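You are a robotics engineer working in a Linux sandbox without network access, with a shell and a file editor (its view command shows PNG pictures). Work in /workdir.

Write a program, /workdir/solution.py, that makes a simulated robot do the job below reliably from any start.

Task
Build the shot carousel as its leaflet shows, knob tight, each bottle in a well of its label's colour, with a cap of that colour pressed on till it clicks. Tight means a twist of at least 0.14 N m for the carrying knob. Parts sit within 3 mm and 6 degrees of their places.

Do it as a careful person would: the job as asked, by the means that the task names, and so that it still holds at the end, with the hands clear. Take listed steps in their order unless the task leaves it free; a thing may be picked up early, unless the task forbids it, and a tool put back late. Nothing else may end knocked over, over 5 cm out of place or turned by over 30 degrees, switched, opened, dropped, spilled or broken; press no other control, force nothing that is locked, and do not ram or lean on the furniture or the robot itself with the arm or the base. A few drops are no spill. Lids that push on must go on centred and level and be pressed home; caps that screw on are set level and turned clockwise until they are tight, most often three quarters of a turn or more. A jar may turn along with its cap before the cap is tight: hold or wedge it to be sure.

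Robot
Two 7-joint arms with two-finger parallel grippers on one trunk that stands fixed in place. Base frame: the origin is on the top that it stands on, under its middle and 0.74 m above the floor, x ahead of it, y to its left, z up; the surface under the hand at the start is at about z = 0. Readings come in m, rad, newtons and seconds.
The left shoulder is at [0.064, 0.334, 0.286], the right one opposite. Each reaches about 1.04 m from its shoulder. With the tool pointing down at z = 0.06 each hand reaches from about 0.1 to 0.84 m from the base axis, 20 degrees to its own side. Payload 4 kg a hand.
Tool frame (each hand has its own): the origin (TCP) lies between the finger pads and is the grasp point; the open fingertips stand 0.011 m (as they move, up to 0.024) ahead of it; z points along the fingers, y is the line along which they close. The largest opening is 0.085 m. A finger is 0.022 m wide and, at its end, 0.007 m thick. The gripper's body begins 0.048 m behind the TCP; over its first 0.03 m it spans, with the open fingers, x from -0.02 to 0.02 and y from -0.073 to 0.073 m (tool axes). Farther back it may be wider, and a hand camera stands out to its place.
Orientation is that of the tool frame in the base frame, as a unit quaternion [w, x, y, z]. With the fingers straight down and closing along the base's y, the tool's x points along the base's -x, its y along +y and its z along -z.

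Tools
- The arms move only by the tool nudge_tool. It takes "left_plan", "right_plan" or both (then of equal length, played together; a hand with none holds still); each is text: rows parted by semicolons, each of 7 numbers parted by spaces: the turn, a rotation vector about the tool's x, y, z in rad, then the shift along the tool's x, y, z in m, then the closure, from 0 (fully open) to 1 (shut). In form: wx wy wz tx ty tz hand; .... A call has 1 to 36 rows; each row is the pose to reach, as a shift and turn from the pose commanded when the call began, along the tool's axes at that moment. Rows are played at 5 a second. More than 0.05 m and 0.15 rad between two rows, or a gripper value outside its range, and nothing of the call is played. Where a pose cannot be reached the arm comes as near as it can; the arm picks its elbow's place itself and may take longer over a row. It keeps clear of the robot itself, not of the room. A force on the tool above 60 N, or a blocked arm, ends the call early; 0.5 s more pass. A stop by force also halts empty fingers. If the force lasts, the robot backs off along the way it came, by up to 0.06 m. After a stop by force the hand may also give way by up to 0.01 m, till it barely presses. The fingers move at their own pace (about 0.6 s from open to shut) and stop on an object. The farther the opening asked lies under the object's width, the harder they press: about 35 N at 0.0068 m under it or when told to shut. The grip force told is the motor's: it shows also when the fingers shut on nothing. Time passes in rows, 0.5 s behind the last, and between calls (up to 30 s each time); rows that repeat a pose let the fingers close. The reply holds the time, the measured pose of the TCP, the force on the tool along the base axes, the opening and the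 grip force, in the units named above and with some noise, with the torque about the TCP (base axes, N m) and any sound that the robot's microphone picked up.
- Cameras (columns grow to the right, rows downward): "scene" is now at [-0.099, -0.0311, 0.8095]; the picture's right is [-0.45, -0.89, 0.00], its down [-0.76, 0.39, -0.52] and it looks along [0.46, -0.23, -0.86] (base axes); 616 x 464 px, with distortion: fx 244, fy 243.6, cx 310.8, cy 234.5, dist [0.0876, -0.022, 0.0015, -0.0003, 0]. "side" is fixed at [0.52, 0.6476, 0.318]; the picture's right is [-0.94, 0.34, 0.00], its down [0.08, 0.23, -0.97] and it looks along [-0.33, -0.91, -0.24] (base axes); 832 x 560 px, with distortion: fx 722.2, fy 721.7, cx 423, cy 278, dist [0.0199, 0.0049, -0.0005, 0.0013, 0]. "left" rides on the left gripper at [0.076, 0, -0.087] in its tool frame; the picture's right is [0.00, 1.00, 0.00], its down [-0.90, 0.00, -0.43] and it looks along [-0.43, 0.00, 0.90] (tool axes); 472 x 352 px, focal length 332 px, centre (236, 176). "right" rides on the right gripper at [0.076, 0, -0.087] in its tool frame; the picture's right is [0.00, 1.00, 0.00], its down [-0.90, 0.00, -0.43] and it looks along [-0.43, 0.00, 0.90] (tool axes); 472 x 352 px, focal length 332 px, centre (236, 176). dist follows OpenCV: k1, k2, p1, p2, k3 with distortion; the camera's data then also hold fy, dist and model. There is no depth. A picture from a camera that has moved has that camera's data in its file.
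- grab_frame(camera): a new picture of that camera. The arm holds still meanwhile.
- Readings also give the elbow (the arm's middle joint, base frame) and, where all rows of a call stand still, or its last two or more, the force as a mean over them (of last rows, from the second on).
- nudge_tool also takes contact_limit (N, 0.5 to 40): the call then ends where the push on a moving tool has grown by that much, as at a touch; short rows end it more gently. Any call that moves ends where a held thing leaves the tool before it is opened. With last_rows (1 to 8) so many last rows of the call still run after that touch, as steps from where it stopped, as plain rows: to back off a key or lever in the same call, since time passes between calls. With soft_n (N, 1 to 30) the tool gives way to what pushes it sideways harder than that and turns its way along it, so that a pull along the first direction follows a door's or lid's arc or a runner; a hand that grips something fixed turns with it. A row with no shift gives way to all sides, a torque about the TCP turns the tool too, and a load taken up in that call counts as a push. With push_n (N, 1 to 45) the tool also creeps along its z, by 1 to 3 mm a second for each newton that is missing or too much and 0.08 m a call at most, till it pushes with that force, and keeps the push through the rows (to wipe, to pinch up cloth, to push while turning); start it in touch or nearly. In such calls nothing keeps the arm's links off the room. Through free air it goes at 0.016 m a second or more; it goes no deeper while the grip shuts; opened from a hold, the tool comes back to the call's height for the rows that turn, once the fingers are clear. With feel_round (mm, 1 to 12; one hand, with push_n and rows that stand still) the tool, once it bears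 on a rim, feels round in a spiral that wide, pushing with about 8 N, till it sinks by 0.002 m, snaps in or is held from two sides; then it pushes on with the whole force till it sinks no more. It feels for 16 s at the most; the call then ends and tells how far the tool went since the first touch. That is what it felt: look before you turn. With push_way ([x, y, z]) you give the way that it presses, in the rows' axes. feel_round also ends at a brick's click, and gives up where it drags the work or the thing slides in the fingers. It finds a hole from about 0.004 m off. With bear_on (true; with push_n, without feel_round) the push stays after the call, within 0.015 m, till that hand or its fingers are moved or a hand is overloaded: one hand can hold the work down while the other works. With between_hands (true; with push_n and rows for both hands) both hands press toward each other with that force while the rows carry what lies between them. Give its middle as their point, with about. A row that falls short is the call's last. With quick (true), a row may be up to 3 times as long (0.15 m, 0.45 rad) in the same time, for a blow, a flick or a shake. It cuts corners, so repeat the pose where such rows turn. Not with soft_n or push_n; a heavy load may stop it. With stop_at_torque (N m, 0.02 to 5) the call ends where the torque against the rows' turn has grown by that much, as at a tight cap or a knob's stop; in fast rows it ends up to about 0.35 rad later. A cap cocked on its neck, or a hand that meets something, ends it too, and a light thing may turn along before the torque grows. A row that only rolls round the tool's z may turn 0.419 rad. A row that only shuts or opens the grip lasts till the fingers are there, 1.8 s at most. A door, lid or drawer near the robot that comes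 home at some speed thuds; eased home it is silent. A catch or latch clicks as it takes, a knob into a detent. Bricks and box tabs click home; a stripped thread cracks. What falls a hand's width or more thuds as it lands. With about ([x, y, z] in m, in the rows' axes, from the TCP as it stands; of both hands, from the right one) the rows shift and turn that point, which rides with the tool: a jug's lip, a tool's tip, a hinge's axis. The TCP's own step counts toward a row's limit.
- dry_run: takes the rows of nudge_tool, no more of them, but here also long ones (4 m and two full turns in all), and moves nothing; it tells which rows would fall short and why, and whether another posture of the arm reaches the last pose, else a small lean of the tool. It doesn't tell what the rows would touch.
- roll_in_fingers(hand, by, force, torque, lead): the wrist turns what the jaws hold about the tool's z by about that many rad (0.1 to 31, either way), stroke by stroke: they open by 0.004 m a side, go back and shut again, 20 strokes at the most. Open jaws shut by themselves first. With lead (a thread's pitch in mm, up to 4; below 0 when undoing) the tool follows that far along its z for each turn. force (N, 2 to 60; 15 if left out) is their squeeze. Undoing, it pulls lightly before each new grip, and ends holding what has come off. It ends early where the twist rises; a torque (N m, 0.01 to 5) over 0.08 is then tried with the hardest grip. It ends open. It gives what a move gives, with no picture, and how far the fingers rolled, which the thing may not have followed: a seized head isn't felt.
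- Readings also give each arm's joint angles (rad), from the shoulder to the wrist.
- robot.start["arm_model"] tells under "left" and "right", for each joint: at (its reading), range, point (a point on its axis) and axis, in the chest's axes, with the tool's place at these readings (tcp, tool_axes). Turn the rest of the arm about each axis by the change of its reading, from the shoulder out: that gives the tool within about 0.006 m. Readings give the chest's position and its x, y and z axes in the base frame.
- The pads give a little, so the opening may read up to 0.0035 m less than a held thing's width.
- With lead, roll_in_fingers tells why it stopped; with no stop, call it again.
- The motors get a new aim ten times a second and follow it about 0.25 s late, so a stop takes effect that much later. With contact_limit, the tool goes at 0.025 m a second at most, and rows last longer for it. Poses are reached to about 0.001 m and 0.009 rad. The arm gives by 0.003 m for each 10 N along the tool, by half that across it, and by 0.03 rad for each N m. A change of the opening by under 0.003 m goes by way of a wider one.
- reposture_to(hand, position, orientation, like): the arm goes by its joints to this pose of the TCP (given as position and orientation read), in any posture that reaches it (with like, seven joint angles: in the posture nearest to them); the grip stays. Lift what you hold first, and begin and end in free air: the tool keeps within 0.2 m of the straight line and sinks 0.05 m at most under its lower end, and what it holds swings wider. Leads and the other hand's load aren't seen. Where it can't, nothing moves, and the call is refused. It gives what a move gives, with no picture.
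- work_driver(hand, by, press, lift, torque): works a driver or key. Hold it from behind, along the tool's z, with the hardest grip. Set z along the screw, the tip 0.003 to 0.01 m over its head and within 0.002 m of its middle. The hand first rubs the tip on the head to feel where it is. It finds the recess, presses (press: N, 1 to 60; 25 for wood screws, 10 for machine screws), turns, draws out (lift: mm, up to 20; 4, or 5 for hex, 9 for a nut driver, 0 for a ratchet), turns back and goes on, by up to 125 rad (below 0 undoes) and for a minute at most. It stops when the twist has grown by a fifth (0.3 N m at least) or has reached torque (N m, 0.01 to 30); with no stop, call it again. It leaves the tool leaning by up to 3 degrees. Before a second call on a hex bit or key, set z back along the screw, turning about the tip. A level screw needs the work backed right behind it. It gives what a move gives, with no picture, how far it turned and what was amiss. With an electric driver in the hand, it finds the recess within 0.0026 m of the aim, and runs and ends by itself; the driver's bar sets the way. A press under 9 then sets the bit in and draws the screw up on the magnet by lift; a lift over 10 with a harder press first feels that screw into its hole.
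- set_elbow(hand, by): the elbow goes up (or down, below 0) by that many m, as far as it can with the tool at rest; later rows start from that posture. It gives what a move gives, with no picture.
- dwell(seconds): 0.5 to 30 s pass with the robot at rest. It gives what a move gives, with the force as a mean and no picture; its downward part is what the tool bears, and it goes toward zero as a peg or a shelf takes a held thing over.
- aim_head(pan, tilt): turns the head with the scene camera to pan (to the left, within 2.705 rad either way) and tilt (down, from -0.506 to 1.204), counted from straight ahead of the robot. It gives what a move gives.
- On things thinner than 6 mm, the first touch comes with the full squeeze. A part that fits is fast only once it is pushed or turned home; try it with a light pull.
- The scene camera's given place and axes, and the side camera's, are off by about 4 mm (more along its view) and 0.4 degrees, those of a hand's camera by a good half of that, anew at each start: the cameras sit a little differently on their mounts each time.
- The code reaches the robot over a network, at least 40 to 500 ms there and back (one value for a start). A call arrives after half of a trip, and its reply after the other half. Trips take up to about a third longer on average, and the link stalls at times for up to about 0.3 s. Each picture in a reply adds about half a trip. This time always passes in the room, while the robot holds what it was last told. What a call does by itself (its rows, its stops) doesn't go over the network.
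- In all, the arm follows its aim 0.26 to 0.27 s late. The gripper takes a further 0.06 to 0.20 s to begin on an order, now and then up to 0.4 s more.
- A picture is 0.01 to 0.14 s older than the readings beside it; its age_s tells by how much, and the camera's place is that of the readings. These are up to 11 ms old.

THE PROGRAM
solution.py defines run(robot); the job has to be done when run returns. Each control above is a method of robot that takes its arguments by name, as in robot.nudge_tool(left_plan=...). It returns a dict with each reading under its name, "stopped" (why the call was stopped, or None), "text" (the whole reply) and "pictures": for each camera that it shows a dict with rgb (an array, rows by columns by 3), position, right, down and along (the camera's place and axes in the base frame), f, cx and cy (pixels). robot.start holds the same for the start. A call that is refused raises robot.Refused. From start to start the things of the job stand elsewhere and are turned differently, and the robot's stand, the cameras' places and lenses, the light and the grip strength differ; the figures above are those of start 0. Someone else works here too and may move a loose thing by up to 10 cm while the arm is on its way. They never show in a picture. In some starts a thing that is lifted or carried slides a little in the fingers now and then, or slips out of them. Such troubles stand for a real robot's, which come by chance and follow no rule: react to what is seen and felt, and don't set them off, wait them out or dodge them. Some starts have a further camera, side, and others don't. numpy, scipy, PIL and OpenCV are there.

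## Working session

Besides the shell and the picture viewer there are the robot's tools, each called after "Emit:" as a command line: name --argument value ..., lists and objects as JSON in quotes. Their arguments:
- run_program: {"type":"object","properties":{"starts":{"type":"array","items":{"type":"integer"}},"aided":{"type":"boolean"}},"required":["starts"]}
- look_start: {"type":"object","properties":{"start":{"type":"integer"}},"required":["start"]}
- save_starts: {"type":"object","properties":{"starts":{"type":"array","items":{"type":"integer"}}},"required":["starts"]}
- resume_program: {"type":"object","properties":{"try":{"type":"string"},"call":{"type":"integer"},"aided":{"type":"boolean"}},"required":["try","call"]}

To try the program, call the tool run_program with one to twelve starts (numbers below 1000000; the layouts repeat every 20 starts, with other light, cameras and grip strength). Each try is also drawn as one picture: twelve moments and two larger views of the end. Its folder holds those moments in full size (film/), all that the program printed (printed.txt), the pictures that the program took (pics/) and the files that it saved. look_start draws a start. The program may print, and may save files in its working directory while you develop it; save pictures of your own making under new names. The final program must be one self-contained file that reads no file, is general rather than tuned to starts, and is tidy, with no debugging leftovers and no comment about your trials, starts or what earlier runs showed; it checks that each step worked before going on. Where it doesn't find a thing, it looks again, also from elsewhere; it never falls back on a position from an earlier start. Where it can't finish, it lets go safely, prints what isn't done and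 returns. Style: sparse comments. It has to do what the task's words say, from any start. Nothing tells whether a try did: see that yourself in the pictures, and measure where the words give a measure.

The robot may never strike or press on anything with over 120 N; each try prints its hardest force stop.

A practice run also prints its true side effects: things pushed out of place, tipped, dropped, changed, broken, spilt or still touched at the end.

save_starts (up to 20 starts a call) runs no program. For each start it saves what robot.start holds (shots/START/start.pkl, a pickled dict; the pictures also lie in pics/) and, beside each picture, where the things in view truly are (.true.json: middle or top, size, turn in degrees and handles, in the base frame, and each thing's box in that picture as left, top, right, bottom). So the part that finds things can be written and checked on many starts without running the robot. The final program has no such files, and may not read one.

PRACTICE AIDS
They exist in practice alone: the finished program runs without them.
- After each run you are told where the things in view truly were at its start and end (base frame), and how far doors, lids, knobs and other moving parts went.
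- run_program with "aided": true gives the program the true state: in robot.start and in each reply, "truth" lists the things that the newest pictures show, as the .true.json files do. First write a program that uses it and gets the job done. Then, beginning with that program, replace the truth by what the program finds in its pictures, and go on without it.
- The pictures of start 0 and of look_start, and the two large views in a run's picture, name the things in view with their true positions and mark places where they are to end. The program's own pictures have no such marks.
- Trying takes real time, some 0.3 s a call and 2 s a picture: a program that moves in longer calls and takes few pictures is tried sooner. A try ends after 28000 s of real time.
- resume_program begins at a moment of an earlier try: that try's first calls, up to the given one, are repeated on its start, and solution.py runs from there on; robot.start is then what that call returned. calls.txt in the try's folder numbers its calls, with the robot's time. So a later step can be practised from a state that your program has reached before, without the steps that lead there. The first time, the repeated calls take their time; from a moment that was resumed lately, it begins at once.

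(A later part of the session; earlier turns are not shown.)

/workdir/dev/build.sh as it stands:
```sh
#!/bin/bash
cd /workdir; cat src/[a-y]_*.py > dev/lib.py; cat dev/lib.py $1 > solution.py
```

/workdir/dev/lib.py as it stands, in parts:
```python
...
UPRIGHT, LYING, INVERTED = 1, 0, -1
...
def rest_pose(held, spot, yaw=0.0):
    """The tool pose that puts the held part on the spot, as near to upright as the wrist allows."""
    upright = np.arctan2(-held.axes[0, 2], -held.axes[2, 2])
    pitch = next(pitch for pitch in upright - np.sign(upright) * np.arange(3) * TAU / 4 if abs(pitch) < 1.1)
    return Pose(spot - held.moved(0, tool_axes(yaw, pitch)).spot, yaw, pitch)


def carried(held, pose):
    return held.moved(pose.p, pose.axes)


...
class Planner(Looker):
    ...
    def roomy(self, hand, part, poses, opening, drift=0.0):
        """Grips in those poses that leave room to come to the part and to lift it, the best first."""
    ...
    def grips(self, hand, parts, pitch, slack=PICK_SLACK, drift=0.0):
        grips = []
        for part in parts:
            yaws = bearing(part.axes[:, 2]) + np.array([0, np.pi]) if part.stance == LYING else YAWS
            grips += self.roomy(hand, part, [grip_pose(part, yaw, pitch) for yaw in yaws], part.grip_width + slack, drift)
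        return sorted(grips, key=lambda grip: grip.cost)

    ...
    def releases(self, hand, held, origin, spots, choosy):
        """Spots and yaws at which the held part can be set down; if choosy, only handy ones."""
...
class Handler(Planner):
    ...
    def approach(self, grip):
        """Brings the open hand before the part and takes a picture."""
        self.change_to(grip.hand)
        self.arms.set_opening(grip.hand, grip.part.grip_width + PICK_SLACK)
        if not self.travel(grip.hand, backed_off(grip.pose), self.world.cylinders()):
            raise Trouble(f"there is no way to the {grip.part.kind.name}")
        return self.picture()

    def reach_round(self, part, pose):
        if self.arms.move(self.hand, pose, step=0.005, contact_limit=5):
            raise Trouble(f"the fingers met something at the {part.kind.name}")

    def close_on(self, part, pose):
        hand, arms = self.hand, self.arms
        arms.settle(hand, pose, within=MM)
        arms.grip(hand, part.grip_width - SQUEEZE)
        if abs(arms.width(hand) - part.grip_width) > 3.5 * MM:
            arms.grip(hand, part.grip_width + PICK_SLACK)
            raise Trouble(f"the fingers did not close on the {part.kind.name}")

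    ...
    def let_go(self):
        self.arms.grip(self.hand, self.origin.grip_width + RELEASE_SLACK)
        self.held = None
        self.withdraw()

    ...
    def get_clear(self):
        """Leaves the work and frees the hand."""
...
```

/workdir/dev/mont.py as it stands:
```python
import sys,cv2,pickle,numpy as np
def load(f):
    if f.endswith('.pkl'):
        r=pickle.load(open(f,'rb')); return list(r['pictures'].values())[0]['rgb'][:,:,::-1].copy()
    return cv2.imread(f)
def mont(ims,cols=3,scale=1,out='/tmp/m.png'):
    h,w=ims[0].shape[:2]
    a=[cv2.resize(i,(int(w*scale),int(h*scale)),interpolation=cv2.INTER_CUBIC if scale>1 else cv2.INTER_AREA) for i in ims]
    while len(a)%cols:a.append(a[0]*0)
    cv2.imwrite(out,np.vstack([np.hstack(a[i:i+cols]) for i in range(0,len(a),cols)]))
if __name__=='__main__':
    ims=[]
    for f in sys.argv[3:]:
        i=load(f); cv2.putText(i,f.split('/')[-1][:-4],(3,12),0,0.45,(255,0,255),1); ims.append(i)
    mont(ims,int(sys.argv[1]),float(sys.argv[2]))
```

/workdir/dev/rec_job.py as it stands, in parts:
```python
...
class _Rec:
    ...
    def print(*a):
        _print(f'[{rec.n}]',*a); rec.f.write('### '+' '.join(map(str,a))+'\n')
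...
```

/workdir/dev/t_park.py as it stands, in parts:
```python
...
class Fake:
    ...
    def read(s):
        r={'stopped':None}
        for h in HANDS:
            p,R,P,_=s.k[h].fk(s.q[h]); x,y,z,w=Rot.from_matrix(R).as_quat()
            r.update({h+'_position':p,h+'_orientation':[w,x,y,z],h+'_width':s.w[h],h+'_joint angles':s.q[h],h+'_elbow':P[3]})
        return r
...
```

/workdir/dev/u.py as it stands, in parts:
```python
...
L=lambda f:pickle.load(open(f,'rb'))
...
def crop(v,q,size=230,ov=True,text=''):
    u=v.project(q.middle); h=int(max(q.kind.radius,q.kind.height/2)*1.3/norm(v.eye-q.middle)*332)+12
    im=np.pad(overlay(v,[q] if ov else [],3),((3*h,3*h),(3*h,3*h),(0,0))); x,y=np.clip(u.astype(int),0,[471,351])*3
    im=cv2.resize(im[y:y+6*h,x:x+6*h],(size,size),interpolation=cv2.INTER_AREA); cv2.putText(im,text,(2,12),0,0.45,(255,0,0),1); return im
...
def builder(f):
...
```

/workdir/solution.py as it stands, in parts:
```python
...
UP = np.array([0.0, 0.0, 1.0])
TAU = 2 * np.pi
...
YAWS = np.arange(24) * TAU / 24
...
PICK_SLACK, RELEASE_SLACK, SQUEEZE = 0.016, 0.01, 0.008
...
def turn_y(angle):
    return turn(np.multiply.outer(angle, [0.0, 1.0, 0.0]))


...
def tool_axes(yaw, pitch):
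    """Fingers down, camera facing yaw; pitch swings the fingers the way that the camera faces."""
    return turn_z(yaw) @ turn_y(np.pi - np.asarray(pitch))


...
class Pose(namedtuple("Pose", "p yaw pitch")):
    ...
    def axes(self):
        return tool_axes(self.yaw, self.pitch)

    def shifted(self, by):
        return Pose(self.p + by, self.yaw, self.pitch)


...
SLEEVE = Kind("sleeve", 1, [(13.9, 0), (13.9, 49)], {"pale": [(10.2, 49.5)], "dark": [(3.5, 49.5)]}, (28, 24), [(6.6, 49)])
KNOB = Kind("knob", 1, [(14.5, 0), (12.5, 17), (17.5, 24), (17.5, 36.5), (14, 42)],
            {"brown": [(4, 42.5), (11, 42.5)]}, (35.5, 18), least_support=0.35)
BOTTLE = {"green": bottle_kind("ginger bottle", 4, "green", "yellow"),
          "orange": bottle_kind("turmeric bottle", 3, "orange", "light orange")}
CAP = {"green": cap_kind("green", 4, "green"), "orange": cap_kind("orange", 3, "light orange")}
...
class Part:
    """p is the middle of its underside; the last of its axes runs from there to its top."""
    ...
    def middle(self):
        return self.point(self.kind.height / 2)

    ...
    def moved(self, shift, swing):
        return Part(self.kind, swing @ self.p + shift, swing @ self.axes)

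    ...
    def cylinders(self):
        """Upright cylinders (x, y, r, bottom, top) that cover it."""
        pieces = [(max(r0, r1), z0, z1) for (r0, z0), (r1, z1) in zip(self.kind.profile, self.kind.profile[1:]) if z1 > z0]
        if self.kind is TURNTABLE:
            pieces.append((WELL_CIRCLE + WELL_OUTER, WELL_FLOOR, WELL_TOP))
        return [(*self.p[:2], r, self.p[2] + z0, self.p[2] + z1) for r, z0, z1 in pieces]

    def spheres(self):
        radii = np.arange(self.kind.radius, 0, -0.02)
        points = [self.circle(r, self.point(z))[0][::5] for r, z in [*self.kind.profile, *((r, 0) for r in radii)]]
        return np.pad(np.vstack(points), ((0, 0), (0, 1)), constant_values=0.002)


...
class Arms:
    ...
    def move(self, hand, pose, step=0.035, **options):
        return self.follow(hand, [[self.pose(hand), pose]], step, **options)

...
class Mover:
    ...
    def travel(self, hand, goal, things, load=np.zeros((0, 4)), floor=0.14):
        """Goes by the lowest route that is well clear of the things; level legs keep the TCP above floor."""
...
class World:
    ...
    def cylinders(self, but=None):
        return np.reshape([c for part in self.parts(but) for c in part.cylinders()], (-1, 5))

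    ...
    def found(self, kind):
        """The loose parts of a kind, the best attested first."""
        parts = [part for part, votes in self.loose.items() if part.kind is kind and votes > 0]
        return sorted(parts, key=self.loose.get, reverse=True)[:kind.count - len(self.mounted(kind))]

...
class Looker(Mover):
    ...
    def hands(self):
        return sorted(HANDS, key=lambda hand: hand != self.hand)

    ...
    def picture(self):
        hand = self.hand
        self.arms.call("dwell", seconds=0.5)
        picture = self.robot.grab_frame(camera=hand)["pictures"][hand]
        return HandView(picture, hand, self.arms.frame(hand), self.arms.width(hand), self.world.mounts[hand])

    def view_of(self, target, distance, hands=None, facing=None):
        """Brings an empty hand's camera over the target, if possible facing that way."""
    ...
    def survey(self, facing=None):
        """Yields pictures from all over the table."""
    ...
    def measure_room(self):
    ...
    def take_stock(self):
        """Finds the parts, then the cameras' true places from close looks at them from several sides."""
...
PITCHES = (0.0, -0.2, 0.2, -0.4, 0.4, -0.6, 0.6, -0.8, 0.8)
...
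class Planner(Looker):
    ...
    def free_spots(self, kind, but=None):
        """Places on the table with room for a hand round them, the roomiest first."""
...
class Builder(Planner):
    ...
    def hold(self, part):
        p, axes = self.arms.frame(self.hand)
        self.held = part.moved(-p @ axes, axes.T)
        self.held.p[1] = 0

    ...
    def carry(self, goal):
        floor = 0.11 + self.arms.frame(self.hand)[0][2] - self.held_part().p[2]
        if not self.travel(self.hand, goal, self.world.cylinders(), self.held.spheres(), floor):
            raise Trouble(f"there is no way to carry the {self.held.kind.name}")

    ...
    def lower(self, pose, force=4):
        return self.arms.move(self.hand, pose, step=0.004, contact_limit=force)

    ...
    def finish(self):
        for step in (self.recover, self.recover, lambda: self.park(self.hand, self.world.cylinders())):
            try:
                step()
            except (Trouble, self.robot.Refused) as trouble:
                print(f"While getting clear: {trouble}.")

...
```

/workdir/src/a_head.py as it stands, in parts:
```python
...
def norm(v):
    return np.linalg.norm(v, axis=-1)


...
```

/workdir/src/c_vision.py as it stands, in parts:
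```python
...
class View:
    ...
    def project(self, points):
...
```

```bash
    print(f"Not done: {'; '.join(left)}." if left else "The carousel is built.")
E
cat > src/g_world.py <<'E'
# ---------------------------------------------------------------- what stands where

class World:
    """The carousel so far, and the loose parts, each with its votes: above zero it is attested, else in doubt."""

    def __init__(self, space):
        self.space = space
        self.loose = {}
        self.built = []
        self.mounts = {hand: np.zeros(6) for hand in HANDS}

    def parts(self, but=None):
        return [part for part in [*self.built, *self.loose] if part is not but and self.loose.get(part, 1) > 0]

    def doubts(self):
        return [part for part, votes in self.loose.items() if votes <= 0]

    def cylinders(self, but=None):
        return np.reshape([c for part in [*self.built, *self.loose] if part is not but for c in part.cylinders()], (-1, 5))

    def has_room(self, part):
        return all(part.gap_to(other) > 0 for other in [*self.built, *self.loose])

    def is_possible(self, part):
        return (self.space.room.distance(part.spot) > -0.01 and part.spot[0] > -0.02
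                and all(part.gap_to(other) > -0.008 for other in self.parts(but=part)))

    def neighbours(self, part, reach):
        """The loose parts that come within reach of this one's middle, the nearest first."""
        gaps = {other: cylinder_distance(part.spot, other.cylinders()) for other in self.parts(but=part) if other in self.loose}
        return sorted((other for other in gaps if gaps[other] < reach), key=gaps.get)

    def mounted(self, kind):
        return [part for part in self.built if part.kind is kind]

    def unmounted(self, kind):
        return kind.count - len(self.mounted(kind))

    def mount(self, part):
        self.loose.pop(part, None)
        self.built.append(part)
        for other in self.built:
            if other.kind in (FOOT, *STACK):
                other.p = at_height(self.base().p, other.p[2])

    def base(self):
        """The part by which the carousel is followed."""
        return (self.mounted(TURNTABLE) or self.built)[0]

    def places(self, kind):
        """The free places on the carousel for a part of this kind."""
        if kind in STACK:
            return [Part(kind, at_height(self.base().p, STACK[kind]))]
        colour = next(colour for colour in BOTTLE if kind in (BOTTLE[colour], CAP[colour]))
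        if kind is CAP[colour]:
            points = [bottle.point(CAP_SEAT) for bottle in self.mounted(BOTTLE[colour])]
        else:
            points = [p for table in self.mounted(TURNTABLE) for p in table.wells(WELL_FLOOR)[np.array(WELL_COLOURS) == colour]]
        return [Part(kind, p) for p in points if all(norm(p - part.p) > 0.02 for part in self.mounted(kind))]

    def found(self, kind):
        """The loose parts of a kind, the best attested first."""
        parts = [part for part, votes in self.loose.items() if part.kind is kind and votes > 0]
        return sorted(parts, key=self.loose.get, reverse=True)[:self.unmounted(kind)]

    def missing(self, kind, held=()):
        return self.unmounted(kind) > len(self.found(kind)) + sum(part.kind is kind for part in held)

    def update(self, view, held=()):
        """Takes in a picture. Returns whether it showed the carousel."""
        carousel_seen = bool(self.built) and self.follow_carousel(view, held)
        for part, votes in self.loose.items():
            others = [*self.parts(but=part), *held]
            sight = in_sight(view, part, others)
            if sight > 0.6 and (votes > 0 or self.is_possible(part)) and (match := recognise(view, part, others, 0.007)):
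                part.p, part.axes = match.p, match.axes
                self.loose[part] = max(votes, 0) + 1
            elif sight > 0.9 and self.space.has_view(view.eye, part.spot):
                self.loose[part] = min(votes, 1) - 1
        for kind in KINDS:
            if self.unmounted(kind):
                self.discover(view, kind, held)
        for kind in KINDS:
            if self.built and kind.topples and self.missing(kind, held):
                self.discover_fallen(view, kind, held)
        self.loose = {part: votes for part, votes in self.loose.items() if self.space.room.distance(part.spot) > -0.01
                      and (votes > 0 or (votes > -2 and self.missing(part.kind, held)))}
        return carousel_seen

    def is_worth_a_fit(self, view, part, others):
        return (self.is_possible(part) and in_sight(view, part, others) > 0.6
                and (part.kind is TURNTABLE or not wrong_colours(view, part, others)))

    def discover(self, view, kind, held):
        for xy in find_rims(view, *kind.rim):
            part, others = Part(kind, at_height(xy, 0.0)), [*self.parts(), *held]
            if self.is_worth_a_fit(view, part, others) and (part := recognise(view, part, others, 0.003)):
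                self.loose[part] = 1

    def discover_fallen(self, view, kind, held):
        others = [*self.parts(), *held]
        seeds = (seed for seed in find_fallen(view, kind) if self.is_worth_a_fit(view, seed, others))
        part = best_match(view, islice(seeds, 12), others, 0.006)
        if part and not any(other.kind is kind and other.stance == part.stance and norm(other.p - part.p) < 0.003 for other in self.loose):
            self.loose[part] = 0

    def follow_carousel(self, view, held=()):
        base = self.base()
        radius, height = base.kind.rim
        others = [*self.parts(but=base), *held]
        match = in_sight(view, base, held) > 0.3 and recognise(view, base, others, 0.006)
        if not match:
            for xy in find_rims(view, radius, base.p[2] + height)[:2]:
                seed = Part(base.kind, at_height(xy, base.p[2]), base.axes)
                match = match or (in_sight(view, seed, held) > 0.6 and recognise(view, seed, held, 0.004))
        if match:
            swing = match.axes @ base.axes.T
            for part, moved in [(part, part.moved(match.p - swing @ base.p, swing)) for part in self.built]:
                part.p, part.axes = moved.p, moved.axes
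        return bool(match)

    def check_place(self, view, place):
        """Counts a part as mounted if the picture shows it in this place."""
        reach = 0.01 if place.kind in STACK else 0.005
        part = in_sight(view, place, self.parts()) > 0.3 and recognise(view, place, self.parts(), reach)
        if part:
            self.mount(part)
        return bool(part)


E
PYTHONPATH=dev python3 - <<'E'
from ed import *
sub('a','import chain, product','import chain, islice, product')
sub('a','''YAWS = np.arange(24) * TAU / 24
''','''YAWS = np.arange(24) * TAU / 24
MOST_STEPS = 20
''')
sub('b','''KNOB: 0.1365}
KNOB_THREAD, KNOB_LEAD = 0.0078, 1.25
''','''KNOB: 0.1443}
LEAFLET_ORDER = [*STACK, *BOTTLE.values(), *CAP.values()]
REVERSIBLE = (RING, SLEEVE)
KNOB_LEAD, KNOB_TURN, KNOB_TORQUE = 1.25 * MM, 38.0, 0.19
''')
sub('b','''    def put_on(self, spot):''','''    @property
    def footprint(self):
        return self.kind.radius if self.stance == UPRIGHT else np.hypot(self.kind.radius, self.kind.height / 2)

    def put_on(self, spot):''')
sub('b','''    def spheres(self):''','''    def gap_to(self, other):
        """The level distance between those pieces of the two that stand at the same height."""
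        a, b = np.array(self.cylinders())[:, None], np.array(other.cylinders())
        beside = np.minimum(a[..., 4], b[:, 4]) - np.maximum(a[..., 3], b[:, 3]) > 0
        return (norm(a[..., :2] - b[:, :2]) - a[..., 2] - b[:, 2]).min(initial=1.0, where=beside)

    def spheres(self):''')
sub('e','''    def would_reach(''','''    def twist(self, hand, angle, rate, **options):
        """Rolls the tool clockwise, at most by rate in a row. Returns whether a torque stopped it."""
        p, axes = self.aim[hand]
        return "torque" in str(self.play(hand, [(p, axes @ turn_z(angle * f)) for f in eased(abs(angle) / rate)], **options))

    def would_reach(''')
sub('f','''        _, (elbow,), (wrist,), _ = self.space.posture(other, [pose])
''','''        _, (elbow,), (wrist,), _ = self.space.posture(other, [pose])
        if not parked:
            elbow = self.arms.reading[other + "_elbow"]
''')
sub('h','''            costs = [len(self.space.sweep(hand, here, q)) + 30 * q.pitch if facing is None
''','''            costs = [self.space.effort(hand, here, q) + 30 * q.pitch if facing is None
''')
sub('h','''                    if distance > 0.35:
                        self.straighten(hand, 0.08)
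''','')
sub('h','''        for hand in HANDS:
            self.arms.call("set_elbow", hand=hand, by=0.2)
''','')
between('h','        views = [View(self.robot.start','        for hand in HANDS:\n            self.park','''        pan, tilt = self.robot.start["head pan, tilt"]
        views = []
        for aside in (0, -0.4, 0.4):
            if aside:
                for hand in HANDS:
                    self.arms.call("set_elbow", hand=hand, by=0.2)
                self.arms.call("aim_head", pan=pan + aside, tilt=tilt)
            views.append(View(self.robot.grab_frame(camera="scene")["pictures"]["scene"]))
            self.space.room = find_room(views)
            if self.space.room:
                break
        else:
            raise Impasse("the table's edges were not found")
''')
sub('h','raise Trouble("the foot or the turntable','raise Impasse("the foot or the turntable')
sub('h','away = np.arctan2(*(spot - self.space.shoulder[hand])[1::-1])','away = bearing(spot - self.space.shoulder[hand])')
sub('h','''        for hand in HANDS:
            if self.arms.width(hand) < 0.08:
                self.arms.grip(hand, OPEN)
''','')
sub('h','''                if self.travel(hand, poses[i], things):
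''','''                if self.travel(hand, poses[i], things):
                    if self.arms.width(hand) < 0.08:
                        self.arms.grip(hand, OPEN)
''')
between('h','    def find_carousel',None,'''    def find_carousel(self):
        """Looks where the carousel stands, and whether a part that is missed has come to sit in its place."""
        world = self.world
        if not world.built:
            return
        for view in chain([self.view_of(at_height(world.base().p, 0.05), 0.38)], self.survey(), self.survey(np.pi)):
            for place in world.places(TURNTABLE) if view and world.mounted(RING) and world.missing(TURNTABLE) else ():
                world.check_place(view, place)
            if view and world.update(view):
                break
        else:
            raise Impasse("the carousel was not found")
        kind = next(filter(world.unmounted, LEAFLET_ORDER))
        for place in world.places(kind):
            if kind not in CAP.values() and world.missing(kind):
                world.check_place(view, place)

    def clear_doubts(self):
        """Looks again, from another side, wherever a part was missed or only glimpsed."""
        world = self.world
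        for _ in range(6):
            for part in world.doubts()[-1:]:
                votes = world.loose[part]
                roll = self.space.roll(self.hand, self.arms.pose(self.hand))
                if view := self.view_of(part.middle, 0.36, facing=self.arms.pose(self.hand).yaw - 1.2 * np.sign(roll)):
                    world.update(view)
                if world.loose.get(part) == votes:
                    world.loose[part] -= 1

    def search(self, kind):
        """Looks all over the table for a loose part of this kind."""
        for _ in chain(self.survey(), self.survey(np.pi), self.survey(0.0)):
            self.clear_doubts()
            if self.world.found(kind):
                return
        raise Impasse(f"no loose {kind.name} was found")


''')
between('c','def in_sight(','def find_mounts','''def read_label(view, part):
    """A held bottle as the kind that its label shows from close by."""
    if part.kind not in BOTTLE.values():
        return part
    points = np.vstack([part.band(r, z, view.eye) for r, z in BOTTLE["green"].paint["green"]])
    if len(points) < 8 or (seen := view.shows(points, [part])).sum() < 8:
        return part
    return Part(BOTTLE["green" if has_colour(view, points[seen], "green") else "orange"], part.p, part.axes)


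def in_sight(view, part, others):
    """What share of the part's rim the picture would show; none, if it is seen too flatly or from too far."""
    radius, height = part.kind.rim
    ray = view.eye - part.middle
    if ray @ ray > ray[2]:
        return 0.0
    return view.shows(part.circle(0.85 * radius, part.middle if part.stance == LYING else part.point(height))[0], others).mean()


def best_match(view, seeds, others, reach):
    """Of the seeds, each fitted within reach, the one that the picture bears out best, if any."""
    fits = [fit(view, seed, level_slides(reach) + [spin(UP, seed.middle, 0.15)] * seed.has_heading, others) for seed in seeds]
    for part, support in sorted(fits, key=lambda result: -result[1]):
        if support > part.kind.least_support:
            for angle in WELL_ANGLES if part.kind is TURNTABLE else [0.0]:
                if not wrong_colours(view, part.spun(angle), others):
                    return part.spun(angle)
    return None


def recognise(view, part, others, reach):
    """The part where the picture shows it, if it does so within reach."""
    spins = (0, -0.3, 0.3) if part.kind is TURNTABLE else (0,)
    return best_match(view, map(part.spun, spins), others, reach)


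def top_view(view, z):
    """The picture laid out on the level plane at height z: the points, their spacing and the edges there."""
    above = max(view.eye[2] - z, 0.03)
    corners = np.array([[x, y, 1] for x in (-0.72, 0.72) for y in (-0.54, 0.54)]) @ view.axes
    spots = view.eye[:2] + corners[:, :2] * above / np.maximum(-corners[:, 2:], 0.5)
    step = max(1.1 * above / view.focal[0], 0.6 * MM)
    points = level_grid(*(np.arange(low, high, step) for low, high in zip(spots.min(axis=0), spots.max(axis=0))), z)
    return points, step, edge_field(sample(view.tones, view.project(points)))


def kernel_offsets(reach):
    ticks = np.arange(-int(reach) - 2, int(reach) + 3)
    return np.dstack(np.meshgrid(ticks, ticks))


def peaks(score):
    i, j = np.nonzero((score > 0.22) & (score == cv2.dilate(score, np.ones((7, 7)))))
    order = np.argsort(-score[i, j])[:40]
    return i[order], j[order]


def find_rims(view, radius, z):
    """Middles of level circles of this radius at this height, the clearest first."""
    points, step, edges = top_view(view, z)
    offsets = kernel_offsets(radius / step)
    ring = np.exp(-((norm(offsets) - radius / step) / 0.7) ** 2)
    score = sum(cv2.filter2D(edges[..., i], -1, ring * doubled(unit(offsets))[..., i]) for i in (0, 1)) / ring.sum()
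    return points[peaks(score)][:, :2]


def find_fallen(view, kind):
    return []


''')
sub('c','''        peaks = (slope[:, 1:-1] >= slope[:, :-2]) & (slope[:, 1:-1] > slope[:, 2:])
        best = np.argmax(peaks *''','''        crests = (slope[:, 1:-1] >= slope[:, :-2]) & (slope[:, 1:-1] > slope[:, 2:])
        best = np.argmax(crests *''')
sub('c','* peaks.any(axis=1)','* crests.any(axis=1)')
sub('b','''    @property
    def grip_width(self):''','''    @property
    def has_heading(self):
        return self.kind is TURNTABLE or self.stance == LYING

    @property
    def grip_width(self):''')
E
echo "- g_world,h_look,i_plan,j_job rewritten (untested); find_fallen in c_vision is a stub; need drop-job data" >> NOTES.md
cat > dev/t_plan.py <<'E'
from u import *
from multiprocessing import Pool
from t_park import Fake
FULL={int(d.split('start')[1]):f for d,f in L('/workdir/dev/rec.pkl')[1].items()}; K={k.name:k for k in KINDS}
def setup(s):
    r=Fake(L(f'/workdir/shots/{s}/start.pkl')); b=Builder(r)
    b.space.room=find_room([View(r.start['pictures']['scene'])])
    for h in HANDS: b.park(h,b.ANYTHING)
    T=json.load(open(glob.glob(f'/workdir/shots/{s}/**/*scene.true.json',recursive=True)[0])); T=truth_parts(T['things'] if isinstance(T,dict) else T)
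    if s in FULL: T=[Part(K[k],at_height(p,0.0)) for k,p in FULL[s]]
    w=b.world; w.loose={p:1 for p in T}; b.space.room.left=w.found(TURNTABLE)[0].p[1]+0.136; w.mount(w.found(FOOT)[0]); r.log.clear()
    b.picture=lambda:None
    return b
def take(b,g):
    b.approach(g); b.arms.move(g.hand,g.pose); del b.world.loose[g.part]; b.hold(g.part); b.origin=g.part; b.arms.move(g.hand,g.pose.shifted(g.lift))
def aside(b,parts):
    near=[o for p in parts for o in b.world.neighbours(p,.12)[:3]]
    g=next(filter(None,map(b.plan_aside,[parts,*([o] for o in near)])),None)
    if not g: raise Trouble('no aside')
    take(b,g); spots=b.free_spots(b.origin)
    for spot,yaw in islice(chain(b.releases(b.hand,b.held,b.origin,spots,True),b.releases(b.hand,b.held,b.origin,spots,False)),3):
        if b.carry(spot+.11*UP,yaw): break
    else: raise Trouble('no carry')
    pose=rest_pose(b.held,spot,yaw); b.arms.move(b.hand,pose); q=carried(b.held,pose); b.world.loose[q]=1; b.held=None; b.withdraw()
    return f' [{"" if g.part in parts else "NB "}{g.hand[0]}{g.pose.pitch}>{pose.pitch:.1f} s{g.part.stance}>{q.stance}]'
def one(s):
    b=setup(s); w=b.world; t0=time.time(); out=f'{s}:'
    for kind in LEAFLET_ORDER:
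        out+=' '+kind.name[:2].upper(); n=0
        while w.found(kind):
          try:
            n+=1
            if n>12: raise Trouble('loop')
            near=[p for p in w.neighbours(w.built[0],kind.radius+.008) if p.kind is not kind] if kind is TURNTABLE else []
            if near: out+=aside(b,near[:1]); continue
            g=b.plan_direct(w.found(kind))
            if not g: out+=aside(b,w.found(kind)); continue
            take(b,g); G=b.grips(g.hand,w.places(kind),g.pose.pitch,RELEASE_SLACK)
            p=next((x for x in G[:12:4] if b.carry(at_height(x.part.p,hover_height(x.part)),x.pose.yaw)),None)
            if not p: raise Trouble('no carry')
            b.arms.move(b.hand,p.pose); out+=f' {g.hand[0]}{g.pose.pitch or ""}'
            if kind is KNOB: out+=f'({b.free_turn(-1):.1f},{b.free_turn(1):.1f})'
            b.held=None; w.mount(p.part); b.withdraw()
          except Trouble as e: return out+f' FAIL {e}'
    lg=b.robot.log
    return out+f' {time.time()-t0:.0f}s sim {b.robot.t:.0f} rp{sum("P" in x for x in lg)} x{lg.count("x")} ref{lg.count("REFUSED")}'
if __name__=='__main__':
    for o in Pool(2).imap(one,map(int,sys.argv[1:]) if sys.argv[1:] else range(20)): print(o)
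E
dev/py dev/t_plan.py
```

```text
0: BE l TU l SL l KN l(1.6,2.1) GI r r r-0.2 [r0.6>0.6 s1>1] l TU r r-0.2 [r0.6>0.6 s1>1] l GR l r l-0.2 [r0.6>0.6 s1>1] l-0.2 OR r r-0.2 [r0.0>0.0 s1>1] l-0.2 26s sim 420 rp3 x0 ref0
1: BE r TU [r0.0>0.0 s1>1] r-0.2 SL r KN l(1.8,1.9) GI l l r r TU r r r GR r r l l OR l l r-0.2 9s sim 311 rp0 x0 ref0
2: BE l TU l SL l KN GI l r r r TU r r l0.2 GR l r r OR r r 8s sim 233 rp0 x0 ref0
3: BE r TU [r0.0>0.0 s1>1] [r0.0>0.0 s1>1] l SL r KN r(2.0,1.7) GI r r l l-0.2 TU l r r GR r l l [l-0.4>-0.4 s1>1] l OR l r l0.2 12s sim 361 rp3 x0 ref0
4: BE l TU l SL l KN GI l l r r TU r r r-0.2 GR r r l OR l r 8s sim 243 rp1 x0 ref0
5: BE r TU r-0.2 SL r KN r(1.7,2.0) GI r r r r TU r r r GR r r r-0.2 r0.2 OR r l l-0.2 8s sim 283 rp1 x0 ref0
6: BE r TU [r0.0>0.0 s1>1] r SL r KN GI r r l l-0.4 TU l r r GR r r r-0.4 OR l [l0.6>0.6 s1>1] l 13s sim 267 rp0 x0 ref0
7: BE r TU r SL r KN GI r r r-0.2 r0.4 TU r r r GR l l-0.2 r-0.2 OR l l0.2 10s sim 244 rp0 x0 ref0
8: BE l TU [r0.0>-0.0 s1>1] r SL r KN r(1.4,2.3) GI r r r r-0.2 TU r r r-0.2 GR r l l r-0.2 OR r r r 8s sim 314 rp2 x0 ref0
9: BE l TU [l0.0>0.0 s1>1] l SL l KN GI l l r r TU r r l GR l l-0.2 l0.2 OR l l 9s sim 249 rp1 x0 ref0
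10: BE r TU [r0.0>0.0 s1>1] r SL r KN GI r r r r TU r r l GR l l r OR r r 8s sim 253 rp2 x0 ref0
11: BE r TU l SL r KN GI r r r r-0.2 TU r r l-0.2 GR l l r OR l [r0.6>0.6 s1>1] l 11s sim 270 rp1 x0 ref0
12: BE r TU [r0.0>-0.0 s1>1] [r0.0>0.0 s1>1] r SL l KN r(1.7,2.0) GI r r l l0.2 TU l r r-0.2 GR r r r r-0.2 OR r l r-0.2 9s sim 340 rp1 x0 ref0
13: BE r TU [r0.0>0.0 s1>1] r SL r KN GI r r r r TU r r r GR l l-0.2 r-0.2 OR r l-0.2 9s sim 241 rp0 x0 ref0
14: BE l TU [l0.0>0.0 s1>1] r-0.2 SL r KN r(1.8,1.9) GI r r l0.2 [r0.6>0.6 s1>1] r TU r r r GR r r r l0.2 OR l l-0.2 l-0.4 11s sim 334 rp1 x0 ref0
15: BE r TU [r0.0>0.0 s1>1] r SL r KN r(1.6,2.1) GI r r r r0.4 TU r r r0.4 GR r r r-0.2 r0.2 OR r r r0.2 8s sim 296 rp0 x0 ref0
16: BE r TU [r0.0>-0.0 s1>1] r-0.2 SL r KN [l-0.2>-0.2 s1>1] l(1.3,2.4) GI l r r l0.4 TU l r r GR r l r-0.4 l0.4 OR l l l 11s sim 374 rp6 x0 ref4
17: BE r TU r SL l KN GI l r r r TU r l r-0.2 GR r l [r0.8>0.8 s1>1] l OR r [r0.6>0.6 s1>1] l 15s sim 295 rp0 x0 ref0
18: BE r TU r SL r KN r(1.8,1.9) GI r r l r0.4 TU r l r0.4 GR l l-0.2 l-0.2 r-0.2 OR r r r 7s sim 299 rp0 x0 ref0
19: BE l TU [r0.0>0.0 s1>1] [r0.0>0.0 s1>1] r-0.2 SL r KN GI r r r r-0.2 TU r r [r0.6>0.6 s1>1] r GR r r l OR l l 10s sim 274 rp0 x0 ref0
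```

```bash
cd /workdir; cat > /tmp/drop.py <<'E'

def run(robot):
    import pickle
    b=Builder(robot); b.measure_room(); b.take_stock(); w=b.world; A=b.arms; rng=np.random.default_rng(1)
    done=[]
    def tip(part,g,blind):
        if blind:
            b.approach(g); b.reach_round(part,g.pose); b.close_on(part,g.pose); del w.loose[part]; b.hold(part); b.origin=part; A.move(g.hand,g.pose.shifted(g.lift),step=.025)
        pitch=g.pose.pitch-np.sign(g.pose.pitch)*np.pi/2
        for spot in b.free_spots(Part(part.kind,part.p,turn_y(np.pi/2))):
            poses=[Pose(spot-b.held.moved(0,tool_axes(y,pitch)).spot,y,pitch) for y in YAWS]
            G=b.roomy(b.hand,carried(b.held,poses[0]),poses,part.grip_width+PICK_SLACK)
            if G:
                pose=G[rng.integers(min(len(G),5))].pose
                if b.travel(b.hand,pose.shifted(.11*UP),w.cylinders(),b.held.spheres(),.2): break
        b.lower(pose.shifted(.002*UP),3); q=carried(b.held,pose); w.loose[q]=5; b.let_go(); b.picture(); return q
    for kind,inv in [(CAP['green'],1),(CAP['orange'],1),(CAP['green'],0),(CAP['orange'],0),(SLEEVE,0),(KNOB,0),(BOTTLE['green'],0),(BOTTLE['orange'],0)]:
        try:
            parts=[p for p in w.found(kind) if p.stance==UPRIGHT]
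            g=next((G[0] for p,h in product((-.8,.8,.6),b.hands()) if (G:=b.grips(h,parts,p))),None)
            if not g:
                g=next(G[0] for p,h in product(PITCHES,b.hands()) if (G:=b.grips(h,parts,p)))
                b.approach(g); b.reach_round(g.part,g.pose); b.close_on(g.part,g.pose); del w.loose[g.part]; b.hold(g.part); b.origin=g.part; A.move(g.hand,g.pose.shifted(g.lift),step=.025)
                spot,yaw=next(b.releases(b.hand,b.held,g.part,b.free_spots(g.part),False)); b.carry(spot+.11*UP,yaw); pose=rest_pose(b.held,spot,yaw); b.lower(pose,3); q=carried(b.held,pose); w.loose[q]=5; b.let_go()
                g=next(G[0] for p,h in product((-.8,.8,.6),b.hands()) if (G:=b.grips(h,[q],p)))
            q=tip(g.part,g,True)
            if inv:
                g=next((x for p,h in product((-.8,.8,.6,-1.0),b.hands()) for x in b.grips(h,[q],p) if x.pose.axes[:,2]@q.axes[:,2]>0),None)
                if g: q=tip(q,g._replace(pose=g.pose.shifted(-.019*q.axes[:,2])),True)
            print(kind.name,q.stance,q.middle.round(3),q.axes[:,2].round(2))
        except (Trouble,StopIteration) as e:
            print(kind.name,'trouble',e)
            if b.held: b.let_go()
            else: b.get_clear()
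    print('toppled')
    w.update=lambda *a:None
    list(b.survey())
    for q in [p for p in w.loose if p.stance!=UPRIGHT]:
        for d,f in ((.36,0.),(.25,2.)): b.view_of(q.middle,d,facing=rng.random()*TAU)
    b.finish()
E
cat /tmp/drop.py dev/rec_job.py > dev/drop_job.py; dev/build.sh dev/drop_job.py; python3 -c "import ast;ast.parse(open('solution.py').read())"
```

```text
(no output)
```

Emit:
run_program --starts '[920,935,938,927]'

```text
start 920: the program ran to its end; ended at 644 s after 310 calls; force stops 0; side effects: none; picture: runs/017_start920/film.png
truly, at the start (base frame, m): carousel foot middle [0.183, -0.168, 0.075], turned -153.0 degrees; bearing ring middle [0.48, -0.055, 0.006], turned -89.0 degrees; day turntable middle [0.229, 0.09, 0.027], turned -10.0 degrees; ginger shot bottle middle [0.398, -0.432, 0.042], turned -9.0 degrees; turmeric shot bottle middle [0.337, -0.184, 0.042], turned 149.0 degrees; ginger shot bottle middle [0.25, -0.455, 0.042], turned -113.0 degrees; turmeric shot bottle middle [0.087, -0.451, 0.042], turned -149.0 degrees; ginger shot bottle middle [0.429, -0.18, 0.042], turned 27.0 degrees; turmeric shot bottle middle [0.491, -0.319, 0.042], turned -154.0 degrees; ginger shot bottle middle [0.151, -0.308, 0.042], turned -160.0 degrees; column sleeve middle [0.348, -0.117, 0.025], turned -57.0 degrees; green shot cap middle [0.451, -0.12, 0.009], turned -96.0 degrees; orange shot cap middle [0.46, -0.26, 0.009], turned -10.0 degrees; green shot cap middle [0.237, -0.315, 0.009], turned -148.0 degrees; orange shot cap middle [0.325, -0.466, 0.009], turned -107.0 degrees; green shot cap middle [0.187, -0.381, 0.009], turned -34.0 degrees
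truly, at the end (base frame, m): carousel foot middle [0.183, -0.168, 0.075], turned -153.0 degrees; bearing ring middle [0.48, -0.055, 0.006], turned -89.0 degrees; day turntable middle [0.229, 0.09, 0.027], turned -10.0 degrees; ginger shot bottle middle [0.398, -0.432, 0.042], turned -9.0 degrees; turmeric shot bottle middle [0.337, -0.184, 0.042], turned 149.0 degrees; ginger shot bottle middle [0.25, -0.455, 0.042], turned -113.0 degrees; turmeric shot bottle middle [0.087, -0.451, 0.042], turned -149.0 degrees; ginger shot bottle middle [0.602, -0.539, 0.018], turned -165.0 degrees; turmeric shot bottle middle [0.641, -0.401, 0.018], turned -45.0 degrees; ginger shot bottle middle [0.151, -0.308, 0.042], turned -160.0 degrees; column sleeve middle [0.36, -0.064, 0.013], turned 105.0 degrees; green shot cap middle [0.419, 0.04, 0.009], turned 104.0 degrees; orange shot cap middle [0.441, -0.278, 0.009], turned -7.0 degrees; green shot cap middle [0.418, -0.541, 0.016], turned 135.0 degrees; orange shot cap middle [0.325, -0.466, 0.009], turned -107.0 degrees; green shot cap middle [0.187, -0.381, 0.009], turned -34.0 degrees
[100] green cap -1 [0.42  0.04  0.009] [-0.01  0.   -1.  ]
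[117] orange cap 0 [ 0.32  -0.58   0.015] [0.87 0.5  0.  ]
[132] green cap 0 [ 0.42  -0.54   0.015] [ 0.71  0.71 -0.  ]
[152] orange cap trouble the fingers did not close on the orange cap
[168] sleeve 0 [ 0.36  -0.06   0.014] [0.97 0.26 0.  ]
[184] knob 0 [0.42  0.14  0.018] [ 0.7  -0.71 -0.  ]
[199] ginger bottle 0 [ 0.6   -0.54   0.018] [-0.27  0.96  0.  ]
[214] turmeric bottle 0 [ 0.64  -0.4    0.018] [-0.71 -0.7   0.  ]
[214] toppled
real 765 cpu 16

start 935: the program ran to its end; ended at 576 s after 299 calls; force stops 0; side effects: none; picture: runs/017_start935/film.png
truly, at the start (base frame, m): carousel foot middle [0.34, -0.34, 0.075], turned -90.0 degrees; bearing ring middle [0.49, -0.296, 0.006], turned -109.0 degrees; day turntable middle [0.305, -0.116, 0.027], turned 8.0 degrees; ginger shot bottle middle [0.255, -0.61, 0.042], turned 85.0 degrees; turmeric shot bottle middle [0.457, -0.538, 0.042], turned 79.0 degrees; ginger shot bottle middle [0.493, -0.609, 0.042], turned -122.0 degrees; turmeric shot bottle middle [0.117, -0.482, 0.042], turned 122.0 degrees; ginger shot bottle middle [0.198, -0.371, 0.042], turned 69.0 degrees; turmeric shot bottle middle [0.183, -0.579, 0.042], turned 60.0 degrees; ginger shot bottle middle [0.279, -0.706, 0.042], turned 175.0 degrees; column sleeve middle [0.473, -0.369, 0.025], turned 29.0 degrees; green shot cap middle [0.239, -0.455, 0.009], turned -145.0 degrees; orange shot cap middle [0.433, -0.644, 0.009], turned -81.0 degrees; green shot cap middle [0.329, -0.626, 0.009], turned -44.0 degrees; orange shot cap middle [0.175, -0.498, 0.009], turned -171.0 degrees; green shot cap middle [0.092, -0.623, 0.009], turned -12.0 degrees
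truly, at the end (base frame, m): carousel foot middle [0.34, -0.34, 0.075], turned -90.0 degrees; bearing ring middle [0.49, -0.296, 0.006], turned -109.0 degrees; day turntable middle [0.305, -0.116, 0.027], turned 8.0 degrees; ginger shot bottle middle [0.255, -0.61, 0.042], turned 85.0 degrees; turmeric shot bottle middle [0.433, -0.506, 0.018], turned 161.0 degrees; ginger shot bottle middle [0.301, -0.809, 0.018], turned -60.0 degrees; turmeric shot bottle middle [0.117, -0.482, 0.042], turned 122.0 degrees; ginger shot bottle middle [0.198, -0.371, 0.042], turned 69.0 degrees; turmeric shot bottle middle [0.183, -0.579, 0.042], turned 60.0 degrees; ginger shot bottle middle [0.279, -0.706, 0.042], turned 175.0 degrees; column sleeve middle [0.363, -0.544, 0.013], turned 29.0 degrees; green shot cap middle [0.38, -0.749, 0.016], turned 165.0 degrees; orange shot cap middle [0.433, -0.644, 0.009], turned -81.0 degrees; green shot cap middle [0.329, -0.626, 0.009], turned -44.0 degrees; orange shot cap middle [0.478, -0.788, 0.016], turned -30.0 degrees; orange shot cap middle [0.11, -0.742, 0.016], turned -105.0 degrees
[87] green cap 0 [ 0.38  -0.748  0.015] [0.26 0.97 0.  ]
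[103] orange cap 0 [ 0.1   -0.768  0.015] [-0.97  0.26 -0.  ]
[119] green cap 0 [ 0.2   -0.788  0.015] [-1.  0. -0.]
[134] orange cap 0 [ 0.48  -0.788  0.015] [0.5  0.87 0.  ]
[149] sleeve 0 [ 0.36  -0.548  0.014] [ 0.5  -0.87 -0.01]
[165] knob 0 [ 0.6   -0.768  0.018] [-1.  0. -0.]
[179] ginger bottle 0 [ 0.3   -0.808  0.018] [0.87 0.5  0.  ]
[194] turmeric bottle 0 [ 0.44  -0.508  0.018] [ 0.26  0.97 -0.  ]
[194] toppled
real 713 cpu 16

start 938: the program ran to its end; ended at 589 s after 312 calls; force stops 0; side effects: none; picture: runs/017_start938/film.png
truly, at the start (base frame, m): carousel foot middle [0.359, -0.153, 0.075], turned -84.0 degrees; bearing ring middle [0.495, 0.001, 0.006], turned -96.0 degrees; day turntable middle [0.301, 0.077, 0.027], turned -101.0 degrees; ginger shot bottle middle [0.285, -0.467, 0.042], turned -176.0 degrees; turmeric shot bottle middle [0.192, -0.416, 0.042], turned -135.0 degrees; ginger shot bottle middle [0.182, -0.164, 0.042], turned 130.0 degrees; turmeric shot bottle middle [0.391, -0.295, 0.042], turned 55.0 degrees; ginger shot bottle middle [0.484, -0.306, 0.042], turned -169.0 degrees; turmeric shot bottle middle [0.199, -0.228, 0.042], turned 114.0 degrees; ginger shot bottle middle [0.093, -0.473, 0.042], turned 11.0 degrees; column sleeve middle [0.482, -0.078, 0.025], turned -155.0 degrees; green shot cap middle [0.321, -0.357, 0.009], turned 48.0 degrees; orange shot cap middle [0.416, -0.406, 0.009], turned -141.0 degrees; green shot cap middle [0.066, -0.19, 0.009], turned -161.0 degrees; orange shot cap middle [0.555, -0.506, 0.009], turned 101.0 degrees; green shot cap middle [0.183, -0.084, 0.009], turned -159.0 degrees
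truly, at the end (base frame, m): carousel foot middle [0.299, -0.137, 0.075], turned -78.0 degrees; bearing ring middle [0.495, 0.001, 0.006], turned -96.0 degrees; day turntable middle [0.301, 0.077, 0.027], turned -101.0 degrees; ginger shot bottle middle [0.285, -0.467, 0.042], turned -176.0 degrees; turmeric shot bottle middle [0.192, -0.416, 0.042], turned -135.0 degrees; ginger shot bottle middle [0.182, -0.164, 0.042], turned 130.0 degrees; turmeric shot bottle middle [0.522, -0.45, 0.018], turned 15.0 degrees; ginger shot bottle middle [0.202, -0.577, 0.018], turned -89.0 degrees; turmeric shot bottle middle [0.199, -0.228, 0.042], turned 114.0 degrees; ginger shot bottle middle [0.093, -0.473, 0.042], turned 11.0 degrees; column sleeve middle [0.639, -0.449, 0.013], turned -61.0 degrees; green shot cap middle [0.321, -0.357, 0.009], turned 48.0 degrees; orange shot cap middle [0.416, -0.406, 0.009], turned -141.0 degrees; green shot cap middle [0.066, -0.19, 0.009], turned -161.0 degrees; orange shot cap middle [0.577, -0.536, 0.016], turned -166.0 degrees; green shot cap middle [0.161, -0.052, 0.016], turned -90.0 degrees
[88] green cap 0 [ 0.16  -0.052  0.015] [ 1. -0.  0.]
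[107] orange cap 0 [ 0.58  -0.532  0.015] [-0.26  0.97  0.01]
[121] green cap 0 [ 0.38  -0.512  0.015] [ 0.7   0.71 -0.  ]
[136] orange cap 0 [ 0.48  -0.572  0.015] [0.51 0.86 0.  ]
[153] sleeve 0 [ 0.64  -0.452  0.014] [-0.87 -0.5  -0.  ]
[172] knob 0 [0.46  0.148 0.018] [ 0. -1. -0.]
[188] ginger bottle 0 [ 0.2   -0.572  0.018] [ 1. -0.  0.]
[203] turmeric bottle 0 [ 0.52  -0.452  0.018] [-0.26  0.97 -0.01]
[203] toppled
real 724 cpu 16

start 927: the program ran to its end; ended at 652 s after 346 calls; force stops 0; side effects: none; picture: runs/017_start927/film.png
truly, at the start (base frame, m): carousel foot middle [0.281, -0.048, 0.075], turned 6.0 degrees; bearing ring middle [0.391, 0.169, 0.006], turned 99.0 degrees; day turntable middle [0.219, 0.174, 0.027], turned -92.0 degrees; ginger shot bottle middle [0.277, -0.344, 0.042], turned 1.0 degrees; turmeric shot bottle middle [0.445, -0.453, 0.042], turned -34.0 degrees; ginger shot bottle middle [0.405, -0.234, 0.042], turned -40.0 degrees; turmeric shot bottle middle [0.39, -0.379, 0.042], turned -67.0 degrees; ginger shot bottle middle [0.409, -0.094, 0.042], turned -39.0 degrees; turmeric shot bottle middle [0.497, -0.114, 0.042], turned -68.0 degrees; ginger shot bottle middle [0.185, -0.378, 0.042], turned 26.0 degrees; column sleeve middle [0.41, -0.17, 0.025], turned 20.0 degrees; green shot cap middle [0.227, -0.182, 0.009], turned -109.0 degrees; orange shot cap middle [0.184, -0.301, 0.009], turned 176.0 degrees; green shot cap middle [0.259, -0.267, 0.009], turned 116.0 degrees; orange shot cap middle [0.127, -0.127, 0.009], turned -20.0 degrees; green shot cap middle [0.292, -0.437, 0.009], turned 137.0 degrees
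truly, at the end (base frame, m): carousel foot middle [0.213, -0.047, 0.075], turned 6.0 degrees; bearing ring middle [0.391, 0.169, 0.006], turned 99.0 degrees; day turntable middle [0.219, 0.174, 0.027], turned -92.0 degrees; ginger shot bottle middle [0.277, -0.344, 0.042], turned 1.0 degrees; turmeric shot bottle middle [0.445, -0.453, 0.042], turned -34.0 degrees; ginger shot bottle middle [0.403, -0.234, 0.042], turned -48.0 degrees; turmeric shot bottle middle [0.39, -0.379, 0.042], turned -67.0 degrees; ginger shot bottle middle [0.409, -0.094, 0.042], turned -39.0 degrees; turmeric shot bottle middle [0.499, -0.37, 0.018], turned 1.0 degrees; ginger shot bottle middle [0.185, -0.378, 0.042], turned 26.0 degrees; column sleeve middle [0.338, -0.295, 0.013], turned -121.0 degrees; green shot cap middle [0.259, -0.252, 0.016], turned -105.0 degrees; orange shot cap middle [0.162, -0.253, 0.016], turned -48.0 degrees; green shot cap middle [0.639, -0.47, 0.009], turned 45.0 degrees; orange shot cap middle [0.127, -0.127, 0.009], turned -20.0 degrees; green shot cap middle [0.292, -0.437, 0.009], turned 137.0 degrees
[109] green cap -1 [ 0.64  -0.472  0.009] [-0. -0. -1.]
[141] orange cap -1 [0.44  0.068 0.009] [-0. -0. -1.]
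[159] green cap 0 [ 0.26  -0.252  0.015] [-0.97  0.26  0.01]
[174] orange cap 0 [ 0.18  -0.272  0.015] [0.71 0.71 0.  ]
[190] sleeve 0 [ 0.34  -0.292  0.014] [-0.87  0.5  -0.  ]
[209] knob 0 [ 0.54  -0.492  0.017] [-0.  1.  0.]
[219] ginger bottle trouble the ginger bottle has slipped out of the fingers
[235] turmeric bottle 0 [ 0.5   -0.372  0.018] [-0.    1.    0.01]
[235] toppled
real 820 cpu 18
```

```bash
cd /workdir; cat > /tmp/b.py <<'E'
from u import *
ims={}
for d in sorted(glob.glob('runs/017_*')):
    n0=int(open(d+'/printed.txt').read().split('] toppled')[0].split('[')[-1]); last=None
    for f in sorted(glob.glob(d+'/g*.pkl')):
        s=L(f)['state']
        if s['built']:
            if last is not None and norm(s['built'][0][1]-last)>.005: print(f,'foot',last,s['built'][0][1])
            last=s['built'][0][1]
        if int(f[-8:-4])<n0 or 'survey' in s['where']: continue
        b=builder(f); v=b.view
        q=min([p for p in b.world.loose if p.stance!=UPRIGHT],key=lambda p:norm(v.project(p.middle)-[236,145]))
        ims.setdefault(q.kind.name.split()[-1],[]).append(crop(v,q,190,False,f'{f[14:-4]} s{q.stance} {(v.eye-q.middle)@q.axes[:,2]/norm(v.eye-q.middle):.2f}'))
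mont(ims['cap']+ims['knob']+ims['sleeve']+ims['bottle'][:4],10)
E
dev/py /tmp/b.py
```

```text
(no output)
```

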